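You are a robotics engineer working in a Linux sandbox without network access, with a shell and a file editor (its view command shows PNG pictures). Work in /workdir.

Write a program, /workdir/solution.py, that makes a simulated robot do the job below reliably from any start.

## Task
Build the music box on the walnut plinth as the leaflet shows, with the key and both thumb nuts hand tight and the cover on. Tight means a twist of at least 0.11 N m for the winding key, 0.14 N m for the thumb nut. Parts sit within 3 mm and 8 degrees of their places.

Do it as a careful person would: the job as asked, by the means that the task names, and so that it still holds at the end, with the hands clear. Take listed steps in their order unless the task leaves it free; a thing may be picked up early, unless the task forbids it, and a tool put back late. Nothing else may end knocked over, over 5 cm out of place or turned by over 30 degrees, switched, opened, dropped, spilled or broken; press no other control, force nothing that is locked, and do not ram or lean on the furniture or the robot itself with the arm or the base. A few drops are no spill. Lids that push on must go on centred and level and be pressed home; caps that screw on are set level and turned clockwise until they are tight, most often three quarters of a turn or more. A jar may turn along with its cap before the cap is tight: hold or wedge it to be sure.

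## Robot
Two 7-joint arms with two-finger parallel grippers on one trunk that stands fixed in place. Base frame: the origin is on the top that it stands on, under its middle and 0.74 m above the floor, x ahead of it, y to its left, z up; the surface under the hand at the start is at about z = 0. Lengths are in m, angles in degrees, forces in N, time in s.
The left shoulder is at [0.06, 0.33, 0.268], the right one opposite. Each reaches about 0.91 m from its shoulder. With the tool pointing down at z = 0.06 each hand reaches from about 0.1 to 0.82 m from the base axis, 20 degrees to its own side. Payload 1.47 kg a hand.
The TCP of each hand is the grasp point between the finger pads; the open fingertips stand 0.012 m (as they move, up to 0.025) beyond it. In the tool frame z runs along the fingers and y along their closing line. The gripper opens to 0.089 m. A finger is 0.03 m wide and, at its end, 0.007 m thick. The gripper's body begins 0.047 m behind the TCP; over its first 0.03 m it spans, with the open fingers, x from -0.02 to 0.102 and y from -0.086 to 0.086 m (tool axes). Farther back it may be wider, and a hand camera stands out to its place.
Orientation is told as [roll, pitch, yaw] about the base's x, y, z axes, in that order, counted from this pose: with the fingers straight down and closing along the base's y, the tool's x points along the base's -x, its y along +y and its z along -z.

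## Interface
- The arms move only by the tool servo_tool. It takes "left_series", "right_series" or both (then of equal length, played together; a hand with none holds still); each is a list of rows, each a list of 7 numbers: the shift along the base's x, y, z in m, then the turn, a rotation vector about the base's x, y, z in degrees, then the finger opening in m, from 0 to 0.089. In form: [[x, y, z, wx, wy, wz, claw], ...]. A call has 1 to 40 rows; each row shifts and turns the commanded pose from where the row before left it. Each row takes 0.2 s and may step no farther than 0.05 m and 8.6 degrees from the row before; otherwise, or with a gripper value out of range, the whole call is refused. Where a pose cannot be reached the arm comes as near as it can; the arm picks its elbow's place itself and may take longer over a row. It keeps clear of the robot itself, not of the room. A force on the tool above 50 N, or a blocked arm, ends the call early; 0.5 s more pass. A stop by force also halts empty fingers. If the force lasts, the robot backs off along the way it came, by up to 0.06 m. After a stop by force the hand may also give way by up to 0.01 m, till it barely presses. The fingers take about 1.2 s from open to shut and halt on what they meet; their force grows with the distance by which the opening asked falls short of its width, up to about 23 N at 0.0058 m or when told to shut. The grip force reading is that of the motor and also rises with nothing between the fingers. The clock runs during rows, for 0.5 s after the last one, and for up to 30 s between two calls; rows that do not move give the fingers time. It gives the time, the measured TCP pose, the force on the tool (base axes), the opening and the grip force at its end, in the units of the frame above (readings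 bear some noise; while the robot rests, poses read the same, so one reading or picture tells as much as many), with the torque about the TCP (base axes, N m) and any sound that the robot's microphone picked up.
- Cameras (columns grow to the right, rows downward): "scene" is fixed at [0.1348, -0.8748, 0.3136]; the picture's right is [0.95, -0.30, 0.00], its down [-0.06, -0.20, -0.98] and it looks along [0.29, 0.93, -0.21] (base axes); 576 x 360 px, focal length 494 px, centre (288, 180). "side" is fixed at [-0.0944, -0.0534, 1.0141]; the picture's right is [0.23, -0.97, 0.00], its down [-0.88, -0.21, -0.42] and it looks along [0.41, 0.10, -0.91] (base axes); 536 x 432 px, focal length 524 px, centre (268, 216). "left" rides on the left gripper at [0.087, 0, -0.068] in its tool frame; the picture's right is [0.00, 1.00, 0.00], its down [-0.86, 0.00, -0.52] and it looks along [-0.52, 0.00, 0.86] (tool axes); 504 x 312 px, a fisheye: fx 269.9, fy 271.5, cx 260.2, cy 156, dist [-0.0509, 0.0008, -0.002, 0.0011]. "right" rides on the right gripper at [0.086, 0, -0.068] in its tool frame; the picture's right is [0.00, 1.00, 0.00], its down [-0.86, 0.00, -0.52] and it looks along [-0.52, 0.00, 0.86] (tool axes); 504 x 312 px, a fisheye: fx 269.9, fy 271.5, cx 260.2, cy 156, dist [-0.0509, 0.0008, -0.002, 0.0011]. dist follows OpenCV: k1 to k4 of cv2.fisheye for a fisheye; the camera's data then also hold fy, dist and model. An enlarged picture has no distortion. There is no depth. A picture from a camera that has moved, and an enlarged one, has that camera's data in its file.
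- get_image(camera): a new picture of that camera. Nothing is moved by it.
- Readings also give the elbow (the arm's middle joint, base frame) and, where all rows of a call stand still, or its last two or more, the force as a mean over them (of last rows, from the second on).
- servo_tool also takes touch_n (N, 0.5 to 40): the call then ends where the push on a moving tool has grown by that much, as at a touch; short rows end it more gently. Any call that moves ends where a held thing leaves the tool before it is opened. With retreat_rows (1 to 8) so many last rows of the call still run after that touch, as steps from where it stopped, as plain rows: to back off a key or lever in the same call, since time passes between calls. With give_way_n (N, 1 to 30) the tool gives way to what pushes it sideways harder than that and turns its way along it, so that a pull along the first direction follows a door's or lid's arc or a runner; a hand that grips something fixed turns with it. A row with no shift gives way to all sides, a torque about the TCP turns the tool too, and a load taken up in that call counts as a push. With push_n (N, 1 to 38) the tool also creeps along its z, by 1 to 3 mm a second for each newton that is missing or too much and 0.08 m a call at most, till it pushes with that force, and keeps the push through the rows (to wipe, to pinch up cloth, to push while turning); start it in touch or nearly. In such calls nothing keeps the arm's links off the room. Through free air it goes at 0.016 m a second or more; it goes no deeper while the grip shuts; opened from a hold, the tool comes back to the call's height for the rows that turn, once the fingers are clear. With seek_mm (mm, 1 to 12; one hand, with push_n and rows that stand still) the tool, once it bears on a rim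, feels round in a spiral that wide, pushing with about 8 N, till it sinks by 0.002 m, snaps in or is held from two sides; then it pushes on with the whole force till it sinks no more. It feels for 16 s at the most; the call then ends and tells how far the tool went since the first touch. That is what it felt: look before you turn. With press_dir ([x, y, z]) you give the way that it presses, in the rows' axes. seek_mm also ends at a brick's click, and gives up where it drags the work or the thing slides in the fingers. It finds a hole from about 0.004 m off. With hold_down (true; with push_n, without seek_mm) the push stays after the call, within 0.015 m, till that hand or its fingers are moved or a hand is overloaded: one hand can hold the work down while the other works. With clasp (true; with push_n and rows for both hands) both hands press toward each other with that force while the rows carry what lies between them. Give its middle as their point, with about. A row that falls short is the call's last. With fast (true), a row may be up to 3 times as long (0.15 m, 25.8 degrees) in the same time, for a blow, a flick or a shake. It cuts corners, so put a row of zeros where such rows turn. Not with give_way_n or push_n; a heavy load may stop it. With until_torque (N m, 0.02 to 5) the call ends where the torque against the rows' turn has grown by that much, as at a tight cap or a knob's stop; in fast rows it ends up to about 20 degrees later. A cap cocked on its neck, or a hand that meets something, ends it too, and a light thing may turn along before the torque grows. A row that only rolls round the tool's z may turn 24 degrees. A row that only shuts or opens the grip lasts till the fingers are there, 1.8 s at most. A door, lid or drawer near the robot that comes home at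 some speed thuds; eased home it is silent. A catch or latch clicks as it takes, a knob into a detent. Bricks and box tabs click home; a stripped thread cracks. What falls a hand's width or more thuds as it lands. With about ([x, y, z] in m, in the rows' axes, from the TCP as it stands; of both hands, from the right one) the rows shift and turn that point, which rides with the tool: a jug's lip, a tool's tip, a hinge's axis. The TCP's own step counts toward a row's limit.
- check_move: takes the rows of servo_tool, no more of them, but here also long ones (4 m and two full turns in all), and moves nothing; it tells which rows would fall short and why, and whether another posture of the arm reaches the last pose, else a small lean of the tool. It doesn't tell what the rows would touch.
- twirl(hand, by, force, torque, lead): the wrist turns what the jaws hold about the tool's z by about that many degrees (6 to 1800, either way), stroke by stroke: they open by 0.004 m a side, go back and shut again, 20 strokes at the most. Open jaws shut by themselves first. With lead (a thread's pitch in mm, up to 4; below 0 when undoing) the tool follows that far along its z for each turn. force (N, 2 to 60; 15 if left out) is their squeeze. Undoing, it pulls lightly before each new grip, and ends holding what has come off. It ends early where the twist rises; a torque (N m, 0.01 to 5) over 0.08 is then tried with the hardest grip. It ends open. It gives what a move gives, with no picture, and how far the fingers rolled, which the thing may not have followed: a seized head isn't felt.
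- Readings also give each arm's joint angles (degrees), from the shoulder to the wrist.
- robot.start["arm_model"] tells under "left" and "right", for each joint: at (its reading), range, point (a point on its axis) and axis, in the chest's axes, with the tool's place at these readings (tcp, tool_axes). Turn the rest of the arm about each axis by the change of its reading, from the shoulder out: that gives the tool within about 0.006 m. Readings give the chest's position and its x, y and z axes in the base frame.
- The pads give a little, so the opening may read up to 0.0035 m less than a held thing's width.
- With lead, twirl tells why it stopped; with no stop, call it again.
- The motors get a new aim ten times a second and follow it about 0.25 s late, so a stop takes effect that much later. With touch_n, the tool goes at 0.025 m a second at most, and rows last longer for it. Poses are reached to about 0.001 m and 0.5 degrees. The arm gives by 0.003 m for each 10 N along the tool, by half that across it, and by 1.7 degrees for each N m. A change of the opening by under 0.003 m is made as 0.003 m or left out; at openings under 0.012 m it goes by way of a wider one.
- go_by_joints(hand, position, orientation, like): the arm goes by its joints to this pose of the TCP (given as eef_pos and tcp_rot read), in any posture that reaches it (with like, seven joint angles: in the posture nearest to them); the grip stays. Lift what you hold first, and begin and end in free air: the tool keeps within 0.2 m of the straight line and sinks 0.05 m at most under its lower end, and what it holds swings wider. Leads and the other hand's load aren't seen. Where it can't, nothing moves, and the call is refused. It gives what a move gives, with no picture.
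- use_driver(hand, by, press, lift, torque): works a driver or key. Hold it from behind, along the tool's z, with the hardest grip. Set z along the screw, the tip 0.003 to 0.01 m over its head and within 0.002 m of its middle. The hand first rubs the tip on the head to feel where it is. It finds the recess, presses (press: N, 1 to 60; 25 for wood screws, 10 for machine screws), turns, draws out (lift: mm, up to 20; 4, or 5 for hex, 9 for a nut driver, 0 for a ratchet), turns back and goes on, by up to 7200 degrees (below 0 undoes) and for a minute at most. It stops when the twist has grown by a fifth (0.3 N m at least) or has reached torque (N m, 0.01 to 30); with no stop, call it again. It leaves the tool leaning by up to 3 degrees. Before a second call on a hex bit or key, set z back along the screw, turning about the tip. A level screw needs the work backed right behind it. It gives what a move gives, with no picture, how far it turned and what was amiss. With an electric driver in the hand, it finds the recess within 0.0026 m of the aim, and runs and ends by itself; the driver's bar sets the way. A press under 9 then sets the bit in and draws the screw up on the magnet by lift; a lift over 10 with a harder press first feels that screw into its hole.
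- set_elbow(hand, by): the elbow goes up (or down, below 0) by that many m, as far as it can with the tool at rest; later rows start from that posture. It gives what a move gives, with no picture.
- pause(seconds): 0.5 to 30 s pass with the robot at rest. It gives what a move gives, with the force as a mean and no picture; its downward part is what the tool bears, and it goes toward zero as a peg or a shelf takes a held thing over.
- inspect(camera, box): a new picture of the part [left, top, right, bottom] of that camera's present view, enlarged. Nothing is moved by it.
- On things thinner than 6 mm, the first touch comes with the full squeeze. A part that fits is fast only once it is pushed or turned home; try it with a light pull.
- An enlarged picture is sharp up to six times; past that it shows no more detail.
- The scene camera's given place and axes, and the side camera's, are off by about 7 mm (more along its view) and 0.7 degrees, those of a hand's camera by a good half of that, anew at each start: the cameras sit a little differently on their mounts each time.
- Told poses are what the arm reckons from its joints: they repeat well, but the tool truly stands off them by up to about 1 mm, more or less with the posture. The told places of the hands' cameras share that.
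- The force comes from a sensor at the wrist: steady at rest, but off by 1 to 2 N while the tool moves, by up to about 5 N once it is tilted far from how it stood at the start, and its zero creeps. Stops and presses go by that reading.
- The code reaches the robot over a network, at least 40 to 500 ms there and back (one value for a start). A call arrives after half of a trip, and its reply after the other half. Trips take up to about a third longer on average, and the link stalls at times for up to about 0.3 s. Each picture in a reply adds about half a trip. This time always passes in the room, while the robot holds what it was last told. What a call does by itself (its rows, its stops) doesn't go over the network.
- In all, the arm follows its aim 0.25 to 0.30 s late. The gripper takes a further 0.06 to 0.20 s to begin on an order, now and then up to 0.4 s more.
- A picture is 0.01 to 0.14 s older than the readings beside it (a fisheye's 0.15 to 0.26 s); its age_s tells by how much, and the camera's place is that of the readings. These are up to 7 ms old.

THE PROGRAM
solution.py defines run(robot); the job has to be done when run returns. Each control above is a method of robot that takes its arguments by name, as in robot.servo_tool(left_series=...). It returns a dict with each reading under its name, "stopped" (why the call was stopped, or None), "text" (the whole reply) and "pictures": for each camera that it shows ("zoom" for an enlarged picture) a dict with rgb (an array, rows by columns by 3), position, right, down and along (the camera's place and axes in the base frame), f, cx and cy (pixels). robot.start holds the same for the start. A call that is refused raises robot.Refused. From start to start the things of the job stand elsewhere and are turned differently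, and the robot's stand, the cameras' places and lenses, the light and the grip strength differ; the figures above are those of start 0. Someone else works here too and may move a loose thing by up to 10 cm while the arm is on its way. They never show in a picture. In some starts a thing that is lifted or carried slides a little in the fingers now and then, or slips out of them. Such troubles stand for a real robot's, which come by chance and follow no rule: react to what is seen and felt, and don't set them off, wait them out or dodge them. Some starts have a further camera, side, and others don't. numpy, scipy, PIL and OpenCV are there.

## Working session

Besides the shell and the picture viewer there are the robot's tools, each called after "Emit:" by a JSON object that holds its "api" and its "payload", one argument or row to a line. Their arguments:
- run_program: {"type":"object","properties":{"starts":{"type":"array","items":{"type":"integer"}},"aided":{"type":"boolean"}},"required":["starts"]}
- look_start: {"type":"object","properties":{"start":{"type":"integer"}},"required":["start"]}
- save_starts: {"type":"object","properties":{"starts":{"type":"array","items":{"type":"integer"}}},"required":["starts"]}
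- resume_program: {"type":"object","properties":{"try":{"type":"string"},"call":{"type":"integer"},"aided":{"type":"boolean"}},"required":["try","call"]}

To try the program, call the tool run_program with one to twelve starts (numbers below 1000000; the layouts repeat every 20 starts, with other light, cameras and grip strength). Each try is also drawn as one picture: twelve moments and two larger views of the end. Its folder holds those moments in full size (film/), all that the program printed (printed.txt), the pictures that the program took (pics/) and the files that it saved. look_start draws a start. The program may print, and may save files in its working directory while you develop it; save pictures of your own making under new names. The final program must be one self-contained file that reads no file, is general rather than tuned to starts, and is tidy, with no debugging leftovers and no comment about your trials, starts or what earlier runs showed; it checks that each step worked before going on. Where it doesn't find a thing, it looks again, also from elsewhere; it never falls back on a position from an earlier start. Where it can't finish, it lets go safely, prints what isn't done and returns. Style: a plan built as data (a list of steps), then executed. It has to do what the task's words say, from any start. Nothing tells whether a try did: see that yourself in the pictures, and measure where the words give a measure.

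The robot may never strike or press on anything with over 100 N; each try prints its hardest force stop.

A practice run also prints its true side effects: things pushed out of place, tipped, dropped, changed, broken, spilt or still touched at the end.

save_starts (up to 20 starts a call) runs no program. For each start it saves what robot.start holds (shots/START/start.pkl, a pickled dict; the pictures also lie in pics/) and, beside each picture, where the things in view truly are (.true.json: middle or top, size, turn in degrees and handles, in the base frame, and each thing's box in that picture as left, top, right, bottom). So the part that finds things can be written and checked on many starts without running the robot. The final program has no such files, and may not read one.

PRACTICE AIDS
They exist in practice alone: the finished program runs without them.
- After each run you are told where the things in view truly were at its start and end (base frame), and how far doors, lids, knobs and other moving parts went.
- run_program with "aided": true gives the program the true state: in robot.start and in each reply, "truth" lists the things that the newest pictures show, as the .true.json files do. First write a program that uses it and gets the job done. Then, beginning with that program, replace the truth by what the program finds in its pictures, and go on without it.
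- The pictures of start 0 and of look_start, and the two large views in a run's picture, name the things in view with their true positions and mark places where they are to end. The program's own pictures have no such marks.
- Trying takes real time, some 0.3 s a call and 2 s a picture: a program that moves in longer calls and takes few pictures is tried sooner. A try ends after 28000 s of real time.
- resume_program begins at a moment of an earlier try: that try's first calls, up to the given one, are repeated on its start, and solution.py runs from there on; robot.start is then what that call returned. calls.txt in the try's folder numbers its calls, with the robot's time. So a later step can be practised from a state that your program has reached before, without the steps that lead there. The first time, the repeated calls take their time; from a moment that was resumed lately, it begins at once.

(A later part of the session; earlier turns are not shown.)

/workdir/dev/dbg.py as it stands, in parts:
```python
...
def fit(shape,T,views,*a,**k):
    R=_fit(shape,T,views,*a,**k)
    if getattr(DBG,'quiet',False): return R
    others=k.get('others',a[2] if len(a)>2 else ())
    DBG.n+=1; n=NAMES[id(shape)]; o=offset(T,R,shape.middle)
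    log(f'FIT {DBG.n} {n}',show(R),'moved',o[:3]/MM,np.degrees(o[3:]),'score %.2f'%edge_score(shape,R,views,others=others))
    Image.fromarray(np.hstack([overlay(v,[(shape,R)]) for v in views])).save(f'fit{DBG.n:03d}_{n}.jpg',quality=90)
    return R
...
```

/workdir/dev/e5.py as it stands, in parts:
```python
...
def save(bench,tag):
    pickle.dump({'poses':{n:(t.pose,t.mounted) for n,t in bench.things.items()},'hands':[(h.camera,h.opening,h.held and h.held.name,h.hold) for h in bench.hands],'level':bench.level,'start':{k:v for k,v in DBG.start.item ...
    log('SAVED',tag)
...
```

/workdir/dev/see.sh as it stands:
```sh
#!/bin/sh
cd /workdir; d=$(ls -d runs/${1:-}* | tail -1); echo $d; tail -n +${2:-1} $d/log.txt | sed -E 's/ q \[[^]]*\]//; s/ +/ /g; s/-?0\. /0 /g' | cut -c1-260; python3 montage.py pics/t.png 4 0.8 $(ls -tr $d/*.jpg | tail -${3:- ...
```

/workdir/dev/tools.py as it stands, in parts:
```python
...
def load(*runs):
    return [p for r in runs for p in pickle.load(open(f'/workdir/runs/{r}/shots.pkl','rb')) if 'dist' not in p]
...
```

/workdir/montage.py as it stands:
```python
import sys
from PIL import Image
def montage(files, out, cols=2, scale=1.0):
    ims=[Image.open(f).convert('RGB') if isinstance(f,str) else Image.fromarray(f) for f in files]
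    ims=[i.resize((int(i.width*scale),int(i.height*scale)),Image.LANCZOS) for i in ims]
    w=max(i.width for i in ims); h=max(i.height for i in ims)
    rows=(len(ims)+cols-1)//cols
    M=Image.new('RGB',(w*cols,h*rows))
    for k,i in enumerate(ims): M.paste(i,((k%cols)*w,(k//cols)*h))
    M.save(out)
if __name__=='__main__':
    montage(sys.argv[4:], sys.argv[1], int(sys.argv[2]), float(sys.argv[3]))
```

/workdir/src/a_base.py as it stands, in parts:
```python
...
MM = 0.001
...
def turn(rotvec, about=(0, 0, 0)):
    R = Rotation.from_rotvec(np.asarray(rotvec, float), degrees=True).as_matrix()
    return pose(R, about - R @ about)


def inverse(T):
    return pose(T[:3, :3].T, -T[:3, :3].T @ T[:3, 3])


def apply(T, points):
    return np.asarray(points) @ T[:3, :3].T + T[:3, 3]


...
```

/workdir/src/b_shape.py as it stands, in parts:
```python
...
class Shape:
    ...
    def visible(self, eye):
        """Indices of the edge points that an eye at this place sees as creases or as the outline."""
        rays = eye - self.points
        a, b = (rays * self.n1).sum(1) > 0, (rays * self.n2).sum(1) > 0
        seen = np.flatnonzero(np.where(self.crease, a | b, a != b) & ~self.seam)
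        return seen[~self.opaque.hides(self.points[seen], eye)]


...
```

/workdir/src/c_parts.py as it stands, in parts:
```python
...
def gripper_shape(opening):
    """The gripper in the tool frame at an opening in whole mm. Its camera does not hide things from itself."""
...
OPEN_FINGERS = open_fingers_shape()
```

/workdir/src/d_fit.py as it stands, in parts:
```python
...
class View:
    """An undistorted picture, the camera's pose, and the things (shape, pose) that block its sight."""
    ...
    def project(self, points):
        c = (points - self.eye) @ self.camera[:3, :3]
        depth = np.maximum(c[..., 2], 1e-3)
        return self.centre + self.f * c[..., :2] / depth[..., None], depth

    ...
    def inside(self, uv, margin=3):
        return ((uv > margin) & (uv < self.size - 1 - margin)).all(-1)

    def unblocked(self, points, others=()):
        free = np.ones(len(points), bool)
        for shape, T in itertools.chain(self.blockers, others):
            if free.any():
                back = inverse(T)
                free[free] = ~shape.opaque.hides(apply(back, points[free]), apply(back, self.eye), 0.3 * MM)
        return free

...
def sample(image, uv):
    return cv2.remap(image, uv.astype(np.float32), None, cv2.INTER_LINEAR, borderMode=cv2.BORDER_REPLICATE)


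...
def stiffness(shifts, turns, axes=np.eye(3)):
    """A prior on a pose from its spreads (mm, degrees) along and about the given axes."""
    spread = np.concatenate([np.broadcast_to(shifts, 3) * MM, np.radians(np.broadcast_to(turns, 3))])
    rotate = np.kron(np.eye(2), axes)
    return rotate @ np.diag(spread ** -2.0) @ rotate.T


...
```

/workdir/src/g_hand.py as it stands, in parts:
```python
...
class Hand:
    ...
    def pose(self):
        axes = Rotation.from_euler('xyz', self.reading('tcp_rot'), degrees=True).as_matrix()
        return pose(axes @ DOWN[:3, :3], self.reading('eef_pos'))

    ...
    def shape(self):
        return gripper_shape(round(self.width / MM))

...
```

Emit:
{"api": "resume_program", "payload": {
  "try": "026_start15",
  "call": 500,
  "aided": true
}}

```text
start 15: the program crashed; ended at 1078 s after 88 calls; force stops 0; side effects: mb cover is still touched; picture: runs/027_start15/film.png
truly, at the start (base frame, m): walnut plinth middle [0.3, -0.02, 0.03], turned -90.0 degrees; bedplate middle [0.373, 0.22, 0.032], turned -90.0 degrees; spring barrel middle [0.301, 0.199, 0.016], turned -13.0 degrees; pinned cylinder middle [0.322, -0.24, 0.024], turned -87.0 degrees; fan governor middle [0.163, 0.196, 0.017], turned -13.0 degrees; steel comb middle [0.329, -0.343, 0.021], turned -87.0 degrees; clear cover middle [0.409, -0.28, 0.047], turned -87.0 degrees; winding key middle [0.39, 0.093, 0.005], turned -15.0 degrees; thumb nut middle [0.353, -0.147, 0.009], turned 67.0 degrees; thumb nut middle [0.264, -0.329, 0.017], turned -87.0 degrees; movement board middle [0.325, 0.22, 0.009], turned -90.0 degrees; music box leaflet middle [0.59, 0.0, 0.133], turned -88.0 degrees; cover board middle [0.347,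 -0.284, 0.016], turned -87.0 degrees; pen pot middle [0.65, 0.48, 0.049], turned -70.0 degrees
truly, at the end (base frame, m): walnut plinth middle [0.299, -0.019, 0.03], turned -91.0 degrees; bedplate middle [0.3, -0.019, 0.039], turned -91.0 degrees; spring barrel middle [0.309, 0.035, 0.038], turned -29.0 degrees; pinned cylinder middle [0.312, -0.029, 0.046], turned -91.0 degrees; fan governor middle [0.307, -0.085, 0.047], turned -90.0 degrees; steel comb middle [0.285, -0.03, 0.04], turned -91.0 degrees; clear cover middle [0.301, -0.017, 0.075], turned -89.0 degrees; winding key middle [0.309, 0.035, 0.057], turned 48.0 degrees; thumb nut middle [0.353, -0.147, 0.009], turned 63.0 degrees; thumb nut middle [0.278, -0.055, 0.054], turned -119.0 degrees; movement board middle [0.325, 0.22, 0.009], turned -90.0 degrees; music box leaflet middle [0.59, 0.0, 0.133], turned -88.0 degrees; cover board middle [0.347, -0.284, 0.016], turned -87.0 degrees
Traceback (most recent call last):
  File "solution.py", line 1341, in run
    refresh(bench,'cover'); simple(bench,R,'cover'); tr(bench,'cover','plinth'); park(R)
                            ~~~~~~^^^^^^^^^^^^^^^^^
  File "solution.py", line 1316, in simple
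    put(H,host,seat,entry,(0.007 if 'nut' in name else 0.003) if tight else 0); log('put',show(inverse(host.pose)@H.pose@H.hold))
    ~~~^^^^^^^^^^^^^^^^^^^^^^^^^^^^^^^^^^^^^^^^^^^^^^^^^^^^^^^^^^^^^^^^^^^^^^^
  File "solution.py", line 1178, in put
    line_up(hand, host, seat, entry + rise)
    ~~~~~~~^^^^^^^^^^^^^^^^^^^^^^^^^^^^^^^^
  File "solution.py", line 1169, in line_up
    raise Trouble(f'the {thing.name} is not seen in the fingers')
<run_path>.Trouble: the cover is not seen in the fingers
```

```bash
cd /workdir && sh dev/see.sh 027 1 8 2>/dev/null | grep -E 'TRUTH|twirl|FIT|plan|hold|put|rel|stopped|\{.stopped|0 0 0 0 4' | cut -c1-230; sed -n '445,452p' runs/027*/calls.txt; sed -n '445,452p' runs/026*/calls.txt
```

```text
[ 7 801.0 135] FIT 1 nut [ 264.23 -328.79 7.01] [ -0.21 -0.07 -89.16] moved [ 0.26 0.22 -1.69] [-0.08 0.21 -2.16] score 0.75
[ 7 801.0 135] plan 0.13649441444565583 [ 0 0 33.] [180 0 180.] [278.52 -56.06 44.05] [ -0.03 0.27 -14.67]
[ 12 809.5 141] FIT 2 nut [ 263.86 -329.06 7.2 ] [ -0.1 -0.22 -129.96] moved [-0.37 -0.27 0.19] [-0.03 0.01 0 ] score 0.77
[ 15 813.5 144] FIT 3 nut [ 264. -328.82 7.21] [ -0.09 -0.25 -129.96] moved [0.14 0.25 0.01] [-0.03 0.01 0 ] score 0.78
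[ 20 821.0 150] FIT 4 nut [ 264.12 -328.53 27.42] [ 0.01 0.08 -129.9 ] moved [0.08 0.14 0.31] [ 0.25 -0.22 0 ] score 0.81
[ 20 821.0 150] hold [ 0.13 -0.03 32.48] [-179.99 -0.18 -180 ] planned [ 0 0 33.] [180 0 180.]
[ 28 837.1 169] FIT 5 nut [278.58 -55.62 71.41] [ -0.28 -0.28 -149.6 ] moved [0.07 0.07 0.09] [-0.04 0.05 0 ] score 0.86
[ 28 837.1 169] FIT 6 plinth [300.01 -19.95 -0.85] [ -0.25 0.02 -89.95] moved [ 0.91 -0.03 -0.03] [-0.02 -0.02 -0.28] score 0.62
[ 33 842.7 177] FIT 7 nut [279.71 -55.9 63.66] [ -0.28 -0.28 -149.6 ] moved [0.03 0.02 0.05] [0 0 -0.] score 0.86
[ 33 842.7 177] FIT 8 plinth [299.94 -19.89 -0.9 ] [ -0.23 0 -89.95] moved [-0.09 0.07 -0.05] [-0.02 -0.02 0 ] score 0.63
[ 36 849.9 187] servo l 23 [ 0 0 -13. 0 0 0.] {'touch_n': 4} -> [279.3 -56.1 83.1] [-0.3, -0.4, -149.6] F [-1.6, -1.4, -1.9] Tz -0.01 w 22.1 room 138 stopped in row 18 (left hand): the force on the tool changed by as muc
[ 36 849.9 187] put [ 35.99 -20.96 51.58] [ -0.16 -0.08 -59.65]
[ 36 849.9 187] SAVED put_second
[ 37 913.1 286] twirl l {'by': 1440, 'torque': 0.25, 'lead': 1.0} -> [279. -56.1 79.2] [0.1, 0.4, -40.3] F [0.1, -0.3, -0.2] Tz 0.0 w 33.3 room 134 fingers rolled: 1150.0 strokes: 7
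[ 37 913.1 287] TRUTH walnut plinth [0.3, -0.02, 0.03] -90.0 0
[ 37 913.1 287] TRUTH thumb nut [0.353, -0.147, 0.009] 63.0 0
[ 37 913.1 287] TRUTH thumb nut [0.279, -0.056, 0.057] -177.0 0
[ 38 974.7 399] twirl l {'by': 1440, 'torque': 0.25, 'lead': 1.0} -> [277.5 -55.2 77.6] [0.9, 0.3, -81.2] F [0.2, -0.3, -0.2] Tz 0.0 w 33.3 room 132 fingers rolled: 940.0 strokes: 6
[ 38 974.7 400] TRUTH walnut plinth [0.299, -0.019, 0.03] -91.0 0
[ 38 974.7 400] TRUTH thumb nut [0.353, -0.147, 0.009] 63.0 0
[ 38 974.7 400] TRUTH thumb nut [0.278, -0.055, 0.054] -38.0 0
[ 39 999.0 449] twirl l {'by': 1440, 'torque': 0.25, 'lead': 1.0} -> [278. -54.8 78.1] [-0.1, -0.9, 33.4] F [0.1, -0.2, -0.3] Tz 0.0 w 33.6 room 133 the twist at the wrist rose to the torque asked for fingers rolled: 121.0 strokes
[ 39 999.0 450] TRUTH walnut plinth [0.299, -0.019, 0.03] -91.0 0
[ 39 999.0 450] TRUTH thumb nut [0.353, -0.147, 0.009] 63.0 0
[ 39 999.0 450] TRUTH thumb nut [0.278, -0.055, 0.054] -123.0 0
[ 39 999.0 450] {'stopped': 'the twist at the wrist rose to the torque asked for', 'time_s': 999.0, 'chest position': [-0.0001, -0.0001, 0.2679], 'chest axes': [[1.0, 0.0, 0.0], [0.0, 1.0, 0.0], [0.0, 0.0, 1.0]], 'fingers rolled':
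[ 41 1002.3 457] servo l 2 [0 0 0 0 0 4.] -> [277.7 -55. 78. ] [0.0, -0.9, 36.6] F [-2.2, 0.5, 0.9] Tz -0.25 w 20.4 room 133 
[ 42 1003.6 463] TRUTH walnut plinth [0.299, -0.019, 0.03] -91.0 0
[ 42 1003.6 463] TRUTH thumb nut [0.353, -0.147, 0.009] 63.0 0
[ 42 1003.6 463] TRUTH thumb nut [0.278, -0.055, 0.054] -122.0 0
[ 43 1005.5 467] servo l 2 [0 0 0 0 0 4.] -> [277.8 -54.9 78. ] [0.0, -0.7, 40.9] F [-1.3, -2.1, -0.2] Tz -0.24 w 20.4 room 132 
[ 44 1006.8 472] TRUTH walnut plinth [0.299, -0.019, 0.03] -91.0 0
[ 44 1006.8 472] TRUTH thumb nut [0.353, -0.147, 0.009] 63.0 0
[ 44 1006.8 472] TRUTH thumb nut [0.278, -0.055, 0.054] -118.0 0
[ 45 1008.6 477] servo l 2 [0 0 0 0 0 4.] -> [277.8 -55. 78. ] [0.0, -1.0, 45.0] F [-0.8, -0.1, 0.4] Tz -0.23 w 20.7 room 133 
[ 46 1010.0 482] TRUTH walnut plinth [0.299, -0.019, 0.03] -91.0 0
[ 46 1010.0 482] TRUTH thumb nut [0.353, -0.147, 0.009] 63.0 0
[ 46 1010.0 482] TRUTH thumb nut [0.278, -0.055, 0.054] -115.0 0
[ 47 1022.1 506] twirl l {'by': 90, 'torque': 0.25, 'lead': 1.0} -> [277.8 -55.2 77.8] [0.2, -1.0, 38.8] F [0.0, -0.3, -0.2] Tz 0.0 w 31.6 room 132 the twist at the wrist rose to the torque asked for fingers rolled: 1.0 strokes: 2
[ 47 1022.1 507] TRUTH walnut plinth [0.299, -0.019, 0.03] -91.0 0
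[ 47 1022.1 507] TRUTH thumb nut [0.353, -0.147, 0.009] 63.0 0
[ 47 1022.1 507] TRUTH thumb nut [0.278, -0.055, 0.054] -119.0 0
[ 51 1027.6 511] FIT 9 nut [277.49 -55.49 44.92] [ 0.18 -0.62 38.79] moved [-0.48 -0.5 -0.54] [-0.2 0.17 -0.01] score 0.69
[ 51 1027.6 511] rel [ 35.58 -22.66 45.73] [ 0.04 -0.8 128.75]
[ 51 1027.6 512] TRUTH walnut plinth [0.299, -0.019, 0.03] -91.0 0
[ 51 1027.6 512] TRUTH thumb nut [0.353, -0.147, 0.009] 63.0 0
[ 51 1027.6 512] TRUTH thumb nut [0.278, -0.055, 0.054] -119.0 0
[ 58 1044.1 524] FIT 10 cover [ 408.44 -279.81 5.98] [ 0.18 -0.27 -86.35] moved [-0.7 0.37 -3.22] [-0.26 -0.2 0.65] score 0.46
[ 58 1044.1 524] plan 0.025079879971757847 [ 0 0 89.5] [180 0 180.] [300.01 -19.89 17.1 ] [ -0.23 0 -89.95]
[ 63 1052.6 530] FIT 11 cover [ 408.34 -279.4 6. ] [ 0.09 -0.12 -86.32] moved [-0.02 0.3 0.01] [0.15 0.11 0.03] score 0.62
[ 66 1056.6 533] FIT 12 cover [ 408.36 -279.38 5.82] [ -0.04 0.06 -86.25] moved [ 0.11 -0.09 -0.17] [0.17 0.14 0.07] score 0.54
[ 71 1064.0 539] FIT 13 cover [ 407.96 -280.19 25.63] [ -0.15 0.29 -86.22] moved [-0.05 -0.78 0.11] [ 0.22 0.16 -0.02] score 0.58
[ 71 1064.0 539] hold [-0.67 -0.2 89.77] [ 179.85 -0.49 -179.98] planned [ 0 0 89.5] [180 0 180.]
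[ 78 1076.7 552] FIT 14 cover [300.45 -19.64 34.66] [ -0.12 -0.67 -88.86] moved [ 0.01 1.15 -0.08] [-0.56 -0.14 0.96] score 0.37
445 704.5 s servo_tool
446 705.8 s pause
447 706.2 s inspect
448 707.5 s servo_tool
449 708.6 s servo_tool
450 710.7 s servo_tool
451 711.8 s servo_tool
452 713.3 s servo_tool
445 704.5 s servo_tool
446 705.8 s pause
447 706.2 s inspect
448 707.5 s servo_tool
449 708.6 s servo_tool
450 710.7 s servo_tool
451 711.8 s servo_tool
452 713.3 s servo_tool
```

View /workdir/pics/t.png

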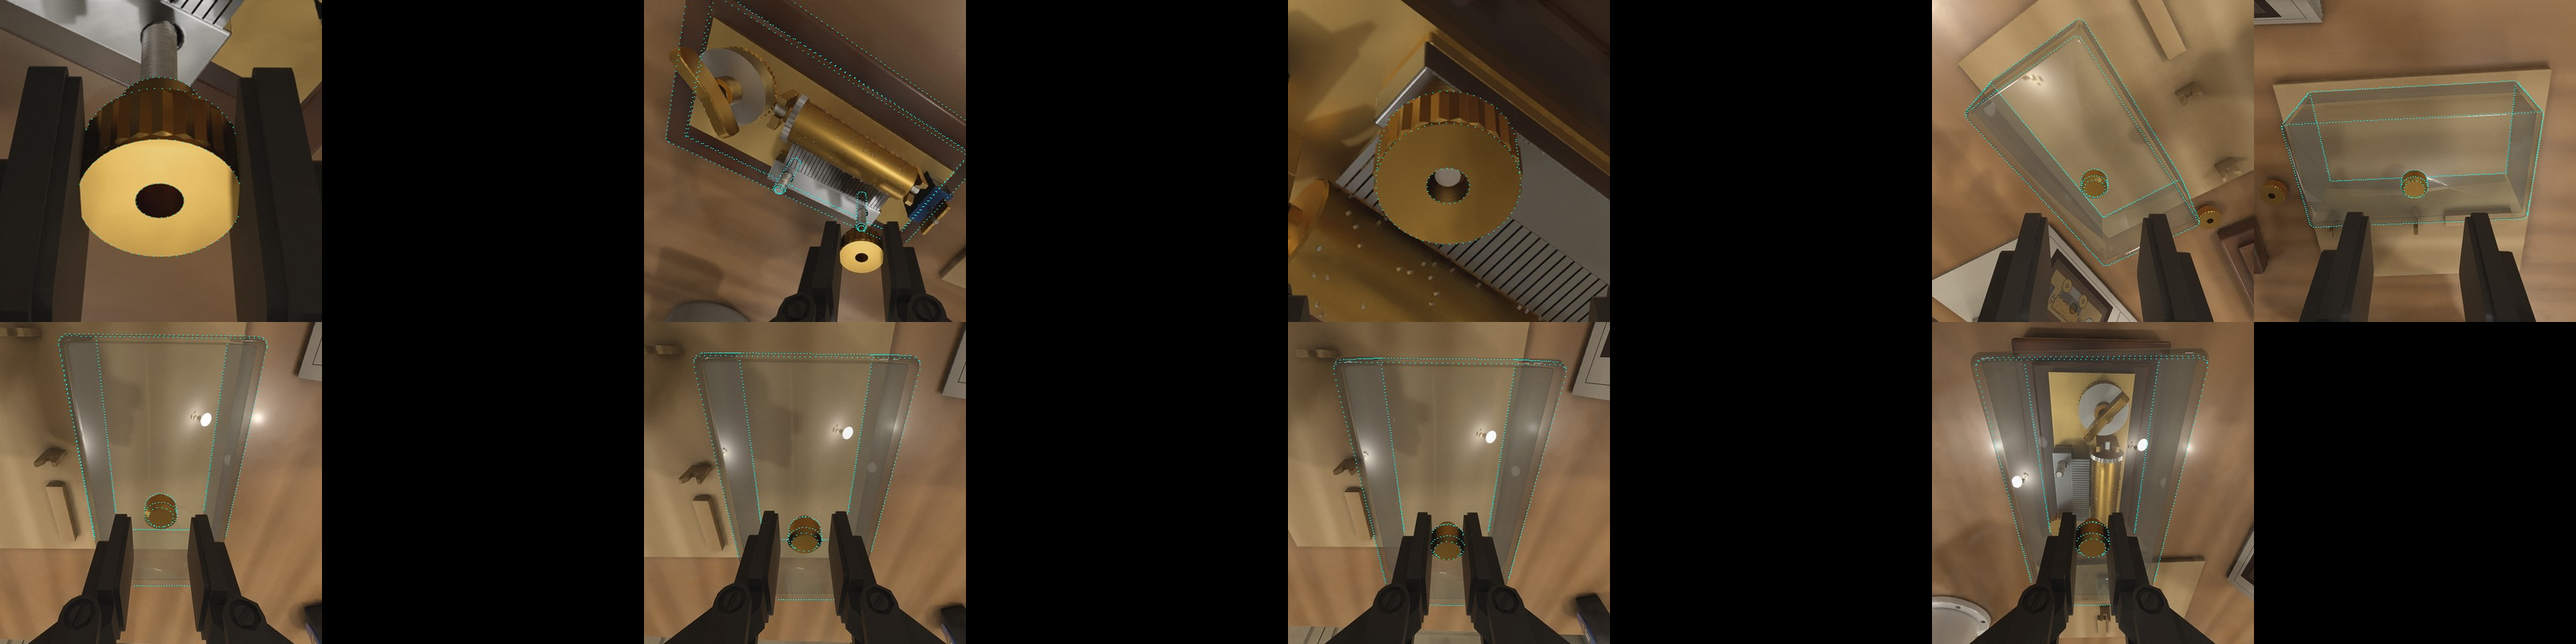

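```bash
cd /workdir && python3 montage.py pics/t.png 2 2 runs/027*/fit013* runs/027*/fit014*; tail -9 runs/027*/log.txt | cut -c1-200; diff <(cut -d' ' -f1-4 runs/026*/calls.txt) <(head -500 runs/027*/calls.txt| cut -d' ' -f1-4) | head -8
```

```text
[  68 1060.6   535] servo r 1 [0. 0. 0. 0. 0. 0.]  -> [ 408.6 -279.    95.7] [0.1, -0.2, -86.2] F [0.5, -1.8, 0.0] Tz 0.0 w 17.9 q [  9  -9  -1 151   0  38 -85] room 131 
[  69 1062.7   537] servo r 6 [ 0.  0. 20.  0.  0.  0.]  -> [ 408.2 -279.2  115. ] [0.1, -0.2, -86.2] F [0.4, -1.9, -1.8] Tz 0.0 w 17.9 q [  9 -12  -1 150   0  42 -85] room 164 
[  71 1064.0   539] FIT 13 cover [ 407.96 -280.19   25.63] [ -0.15   0.29 -86.22] moved [-0.05 -0.78  0.11] [ 0.22  0.16 -0.02] score 0.58
[  71 1064.0   539] hold [-0.67 -0.2  89.77] [ 179.85   -0.49 -179.98] planned [ 0.   0.  89.5] [180.   0. 180.]
[  71 1064.0   539] SAVED picked_cover
[  72 1066.3   541] servo r 4 [ 0.  0. 50.  0.  0.  0.]  -> [ 408.1 -279.5  165.9] [0.1, -0.2, -86.2] F [0.4, -1.7, -1.9] Tz 0.0 w 17.9 q [  9 -18  -1 146  -1  52 -85] room 164 
[  73 1069.2   544] go_by r    -> [300.5 -18.9 172.7] [-0.1, -0.6, -89.9] F [0.3, -1.7, -1.8] Tz 0.0 w 17.9 q [ 51 -10   1 137   0  53 -38] room 180 
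[  74 1073.5   548] servo r 13 [  0.   0. -48.   0.   0.   0.] {'touch_n': 6} -> [300.7 -18.8 124.6] [-0.1, -0.6, -89.8] F [0.4, -1.7, -1.6] Tz 0.0 w 17.9 q [ 51  -5   1 141   0  45 -38] room 169 
[  78 1076.7   552] FIT 14 cover [300.45 -19.64  34.66] [ -0.12  -0.67 -88.86] moved [ 0.01  1.15 -0.08] [-0.56 -0.14  0.96] score 0.37
453,500c453,500
< 453 715.4 s servo_tool
< 454 716.8 s pause
< 455 717.1 s inspect
< 456 719.1 s servo_tool
< 457 721.3 s go_by_joints
< 458 723.8 s servo_tool
< 459 725.6 s servo_tool
```

View /workdir/pics/t.png

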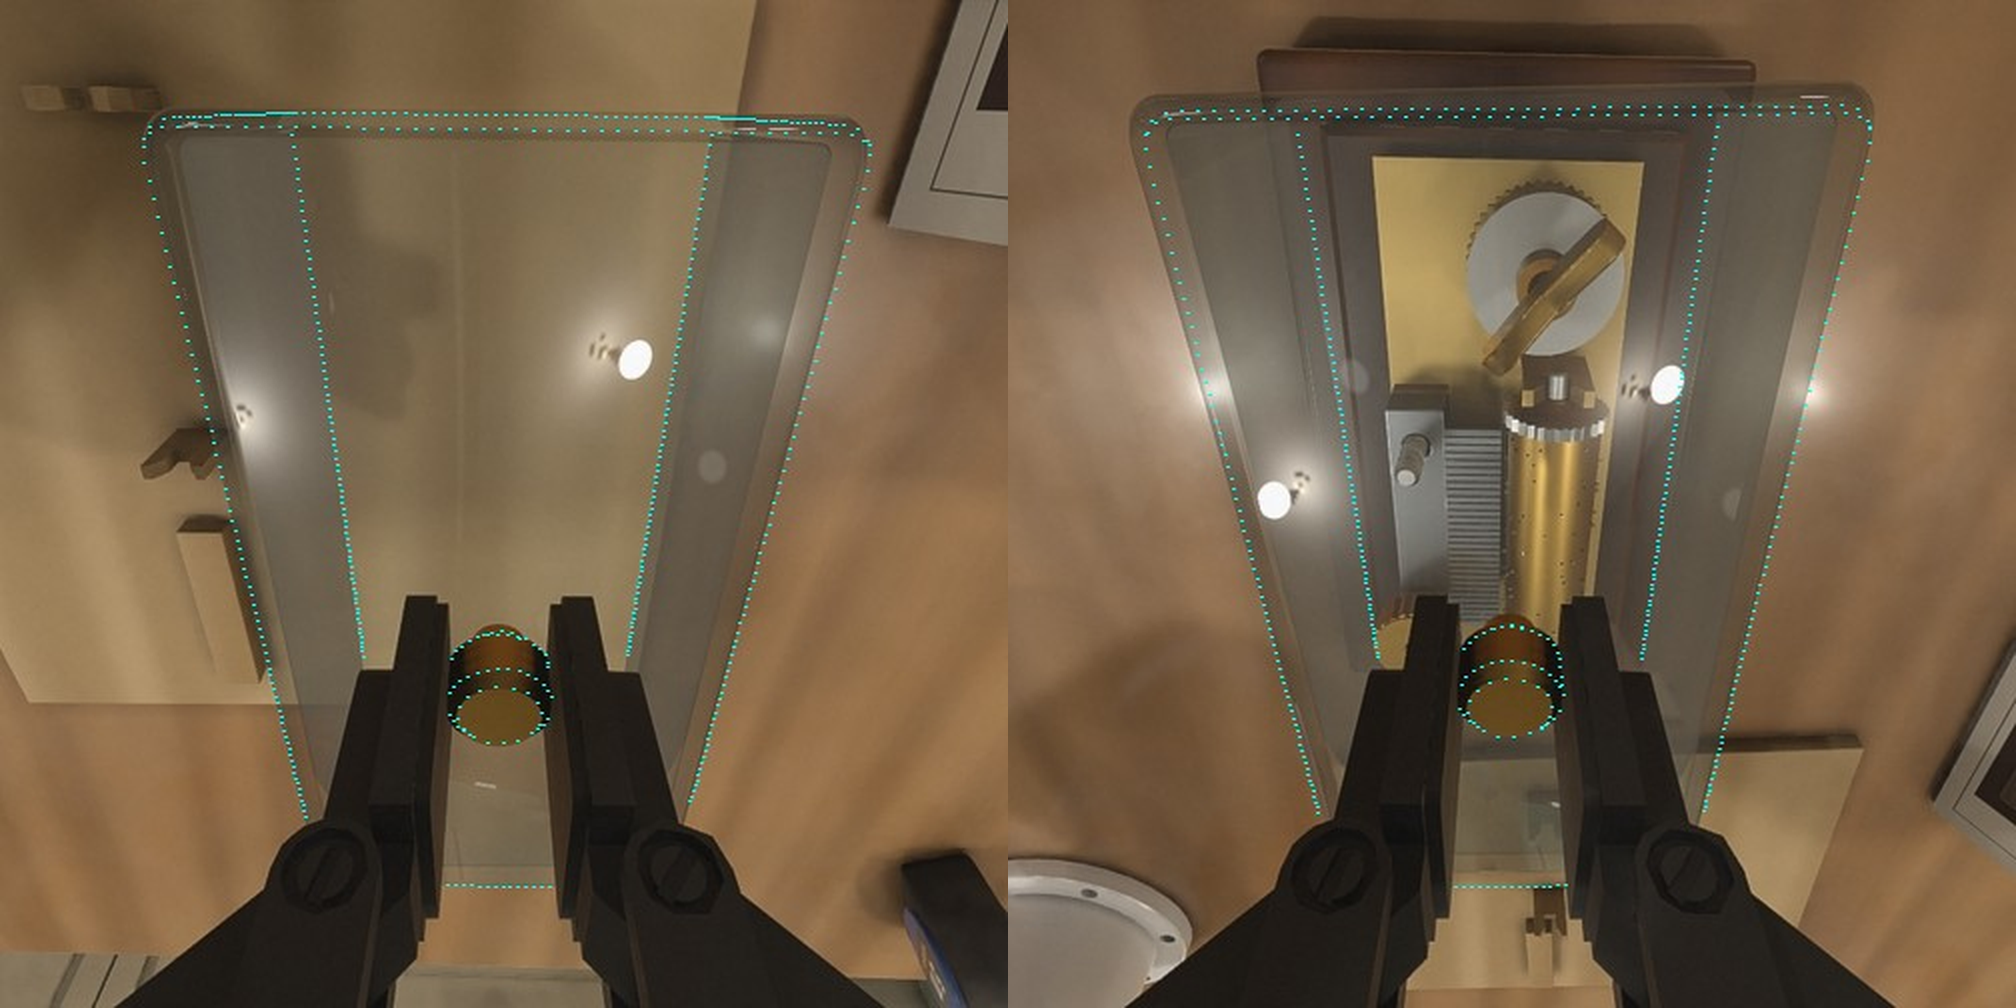

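```bash
cd /workdir && cat > dev/sv.py <<'E'
import pickle, sys, json, time, glob, os
for f in sorted(glob.glob('/workdir/src/*.py')): exec(open(f).read())
sys.path.insert(0,'/workdir')
from PIL import Image
np.set_printoptions(precision=2,suppress=True,linewidth=190)
def show(T): return f"{np.round(T[:3,3]/MM,1)} {np.round(Rotation.from_matrix(T[:3,:3]).as_euler('xyz',degrees=True),1)}"
def raw(s):
    d=pickle.load(open(sorted(glob.glob(f'/workdir/runs/*_start{s}/survey.pkl'))[-1],'rb'))
    for v in d['views']: v['rgb']=cv2.imdecode(v['png'],1)
    return d
def overlay(v,items,im=None,col=(0,255,255)):
    im=v.rgb.copy() if im is None else im
    for sh,T in items:
        i=sh.visible(apply(inverse(T),v.eye)); P=apply(T,sh.points[i]); P=P[v.unblocked(P)][::2]; uv=v.project(P)[0]
        for x,y in np.round(uv[v.inside(uv,1)]).astype(int): im[y,x]=col
    return im
def sheet(ims,cols,path='/workdir/pics/t.png',scale=1):
    h=max(i.shape[0] for i in ims); w=max(i.shape[1] for i in ims); rows=-(-len(ims)//cols); S=np.zeros((rows*h,cols*w,3),np.uint8)
    for k,i in enumerate(ims): S[k//cols*h:k//cols*h+i.shape[0],k%cols*w:k%cols*w+i.shape[1]]=i if i.ndim==3 else i[...,None]
    Image.fromarray(cv2.resize(S,None,fx=scale,fy=scale,interpolation=cv2.INTER_AREA)).save(path)
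E
python3 - <<'E'
exec(open('/workdir/dev/sv.py').read())
d=raw(23); print([(v['tag'],v['hand'],v['rgb'].shape,round(v['f'])) for v in d['views']]); print(type(pickle.load(open('dev/cal2.pkl','rb'))))
sheet([v['rgb'] for v in d['views'] if v['tag']!='cal'],4,scale=0.85)
E
```

```text
[('first', 'left', (504, 504, 3), 454), ('cal', 'left', (504, 504, 3), 567), ('cal', 'left', (504, 504, 3), 567), ('cal', 'left', (504, 504, 3), 566), ('cal', 'left', (504, 504, 3), 324), ('cal', 'left', (504, 504, 3), 325), ('cal', 'left', (504, 504, 3), 323), ('survey', 'left', (504, 504, 3), 453), ('survey', 'left', (504, 504, 3), 454), ('survey', 'left', (504, 504, 3), 453), ('survey', 'left', (504, 504, 3), 454), ('wall', 'left', (504, 504, 3), 385), ('cal', 'right', (504, 504, 3), 568), ('cal', 'right', (504, 504, 3), 567), ('cal', 'right', (504, 504, 3), 566), ('cal', 'right', (504, 504, 3), 333), ('cal', 'right', (504, 504, 3), 333), ('cal', 'right', (504, 504, 3), 332), ('survey', 'right', (504, 504, 3), 457), ('survey', 'right', (504, 504, 3), 458), ('survey', 'right', (504, 504, 3), 457), ('survey', 'right', (504, 504, 3), 458)]
<class 'tuple'>
```

View /workdir/pics/t.png

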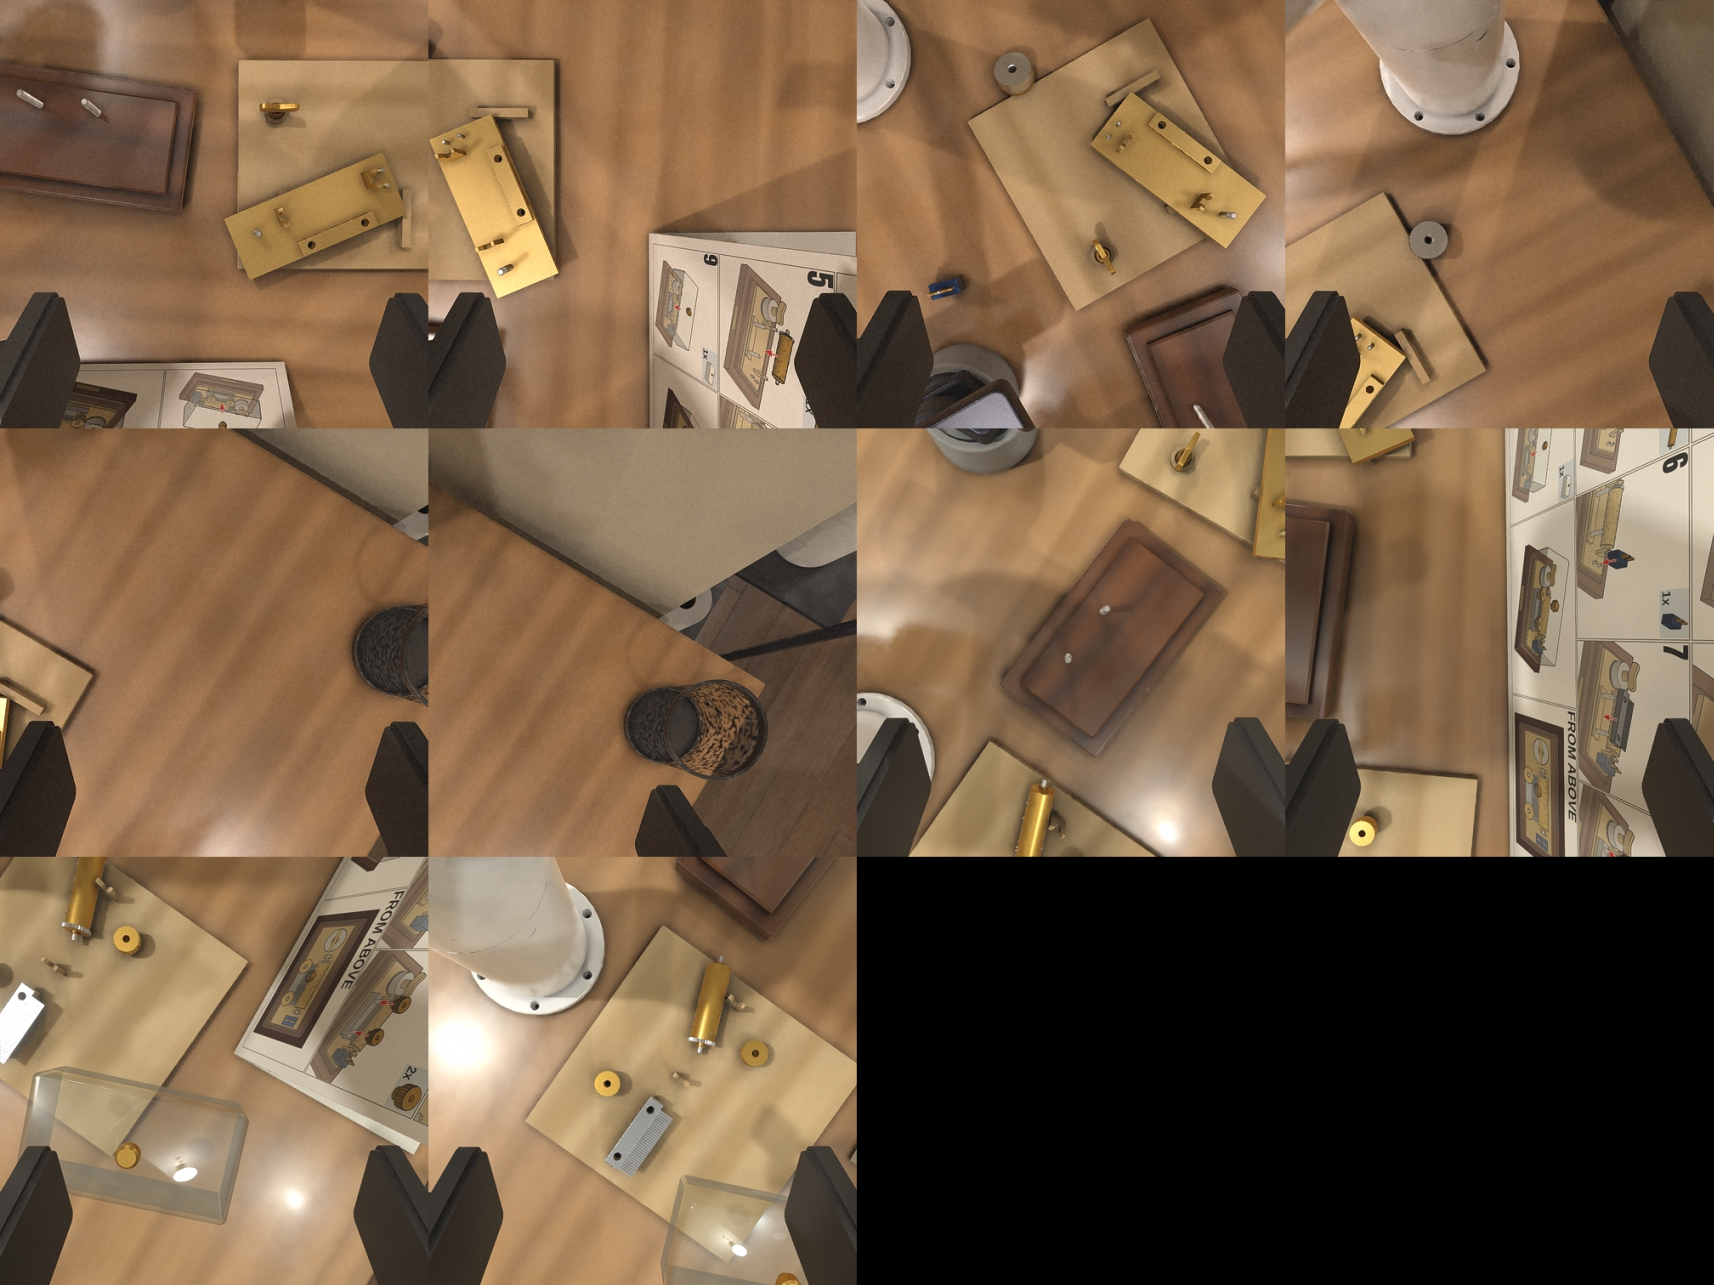

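```bash
cd /workdir && python3 - <<'E'
exec(open('/workdir/dev/sv.py').read())
c=pickle.load(open('dev/cal2.pkl','rb')); print([type(x) for x in c], [list(x.keys())[:4] if isinstance(x,dict) else x for x in c]); 
for x in c[:2]:
    k=list(x)[0]; print(k,x[k])
print(open('dev/c6.py').read()[:1500])
d=raw(23); print(d['truth'][0]); print(d['level'])
E
```

```text
[<class 'dict'>, <class 'dict'>, <class 'dict'>] [[(21, 'left'), (21, 'right'), (23, 'left'), (23, 'right')], [('finger',), ('plinth', 21, 'left'), ('plinth', 21, 'right'), ('plinth', 23, 'left')], ['finger', 'plinth']]
(21, 'left') [[ 1.   -0.   -0.   -0.  ]
 [ 0.    1.   -0.    0.  ]
 [ 0.    0.    1.    0.01]
 [ 0.    0.    0.    1.  ]]
('finger',) [[ 1. -0. -0.  0.]
 [ 0.  1.  0.  0.]
 [ 0. -0.  1.  0.]
 [ 0.  0.  0.  1.]]
exec(open('/workdir/dev/sv.py').read())
S={s:survey(s) for s in STARTS}
cams={}; fobs=[]; poses={('finger',):np.eye(4)}
for s,d in S.items():
    for h in('left','right'):
        cams[s,h]=d['mounts'][h]
        for v in d['views']:
            if v['hand']==h and v['tag']=='cal' and v['f']<400: fobs.append((at(v,CAMERA,rigid=True),(s,h),('finger',)))
dims={'finger':dict(D['finger']),'plinth':{}}
bundle(fobs,poses,cams,dims,{},(3,2,1),fixpose=[('finger',)])
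fr={'finger':['z0','z1','r','t1','w2','z2','z3','t2']}
bundle(fobs,poses,cams,dims,fr,(1,0.7,0.5),fixpose=[('finger',)]); print(fmt(dims['finger']))
for mode in(lambda v:v,by_tool):
    bundle.off={}; P=dict(poses); C=dict(cams); dd={k:dict(v) for k,v in dims.items()}; obs=list(fobs)
    for s,d in S.items():
        for h in('left','right'):
            vs=[mode(v) for v in d['views'] if v['hand']==h and v['tag']=='cal']
            P['plinth',s,h]=fit(PLINTH.shape,d['plinth'],[View(v,cams[s,h]) for v in vs],(5,3,2,1),stiffness(10,(.1,.1,5)))
            obs+=[(v,(s,h),('plinth',s,h)) for v in vs]
    fr={'finger':['w','z0','z1','r','t1','w2','z2','z3','t2','pad']}
    bundle(obs,P,C,dd,fr,(1.5,1,0.7,0.5),perview=0.3,fixpose=[('finger',)]); print(fmt(dd['finger']))
    O=np.array(list(bundle.off.values())); print('off rms',O[:,:3].std(0)/MM,np.degrees(O[:,3:].std(0)))
    for k in C: print(k,show(C[k]),'|',show(P[('plinth',)+k]))
pickle.dump((C,P,dd),open('dev/cal.pkl','wb'))

{'name': 'walnut plinth', 'centre': [0.201, -0.119, 0.03], 'size': [0.19, 0.11, 0.06], 'yaw': -98.0, 'tilt': 0, 'foot_top_z': [0.0, 0.06]}
-0.0009067867436375211
```

```bash
cd /workdir && cat >> dev/sv.py <<'E'
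CAMERA = pose(turn(Y * -31.1)[:3, :3] @ np.array([[0, -1, 0], [1, 0, 0], [0, 0, 1]]), (0.0865, 0, -0.068))
STARTS=sorted({int(f.split('start')[1].split('/')[0]) for f in glob.glob('/workdir/runs/015*/survey.pkl')})
def survey(s):
    d=raw(s); cams={}
    for v in d['views']:
        if v['tag']=='cal' and v['f']<400 and v['hand'] not in cams:
            w=View(v,v['told']); seen=fit(OPEN_FINGERS,v['tool'],[w],(10,7,5,3,2,1,.7,.5),stiffness(6,1)); cams[v['hand']]=inverse(seen)@w.camera
    V=[View(v,v['tool']@cams[v['hand']],[(gripper_shape(round(v['width']/MM)),v['tool'])]) for v in d['views'] if v['tag'] in('survey','first')]
    return V,d['truth']
TRUE={'plinth':'walnut plinth','cylinder':'pinned cylinder','governor':'fan governor','comb':'steel comb','cover':'clear cover','leaflet':'music box leaflet','first thumb nut':'thumb nut','second thumb nut':'thumb nut'}
E
python3 - <<'E'
exec(open('/workdir/dev/sv.py').read())
ims=[]
for s in STARTS[:6]:
    V,tr=survey(s)
    G=np.stack([*np.meshgrid(np.arange(0.5,-0.55,-0.002),np.arange(0.55,0,-0.002))][::-1]+[np.full((275,525),0.015)],-1)
    best=np.full(G.shape[:2],9.); out=np.zeros(G.shape); 
    for v in V:
        uv=v.project(G)[0]; ok=v.inside(uv); ok[ok]=v.unblocked(G[ok]); d=np.linalg.norm(G-v.eye,axis=-1); m=ok&(d<best); best[m]=d[m]
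        out[m]=sample(v.tones,uv)[m]
    print(s,[np.median(v.tones.reshape(-1,3),0) for v in V[1:3]+V[-3:]])
    ims+=[np.uint8(np.clip((out[...,0]-3.5)*120,0,255)),np.uint8(np.clip(out[...,1]*250+50,0,255)),np.uint8(np.clip(out[...,2]*150+50,0,255))]
sheet(ims,3)
E
```

```text
21 [array([4.87, 0.42, 0.36], dtype=float32), array([4.98, 0.46, 0.38], dtype=float32), array([4.92, 0.4 , 0.32], dtype=float32), array([5.19, 0.41, 0.32], dtype=float32), array([5.13, 0.4 , 0.32], dtype=float32)]
23 [array([4.88, 0.43, 0.36], dtype=float32), array([4.82, 0.41, 0.36], dtype=float32), array([4.82, 0.25, 0.23], dtype=float32), array([5.01, 0.25, 0.28], dtype=float32), array([5.08, 0.25, 0.31], dtype=float32)]
25 [array([5.07, 0.33, 0.37], dtype=float32), array([5.02, 0.4 , 0.39], dtype=float32), array([4.92, 0.37, 0.35], dtype=float32), array([5.1 , 0.31, 0.35], dtype=float32), array([5.07, 0.3 , 0.35], dtype=float32)]
26 [array([5.04, 0.39, 0.36], dtype=float32), array([4.89, 0.41, 0.36], dtype=float32), array([4.89, 0.37, 0.3 ], dtype=float32), array([5.12, 0.3 , 0.3 ], dtype=float32), array([5.16, 0.31, 0.32], dtype=float32)]
27 [array([5.24, 0.37, 0.32], dtype=float32), array([5.13, 0.44, 0.35], dtype=float32), array([5.13, 0.36, 0.28], dtype=float32), array([5.26, 0.3 , 0.27], dtype=float32), array([5.29, 0.3 , 0.28], dtype=float32)]
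28 [array([4.95, 0.31, 0.31], dtype=float32), array([4.89, 0.36, 0.34], dtype=float32), array([4.92, 0.34, 0.34], dtype=float32), array([5.12, 0.34, 0.32], dtype=float32), array([5.04, 0.34, 0.32], dtype=float32)]
```

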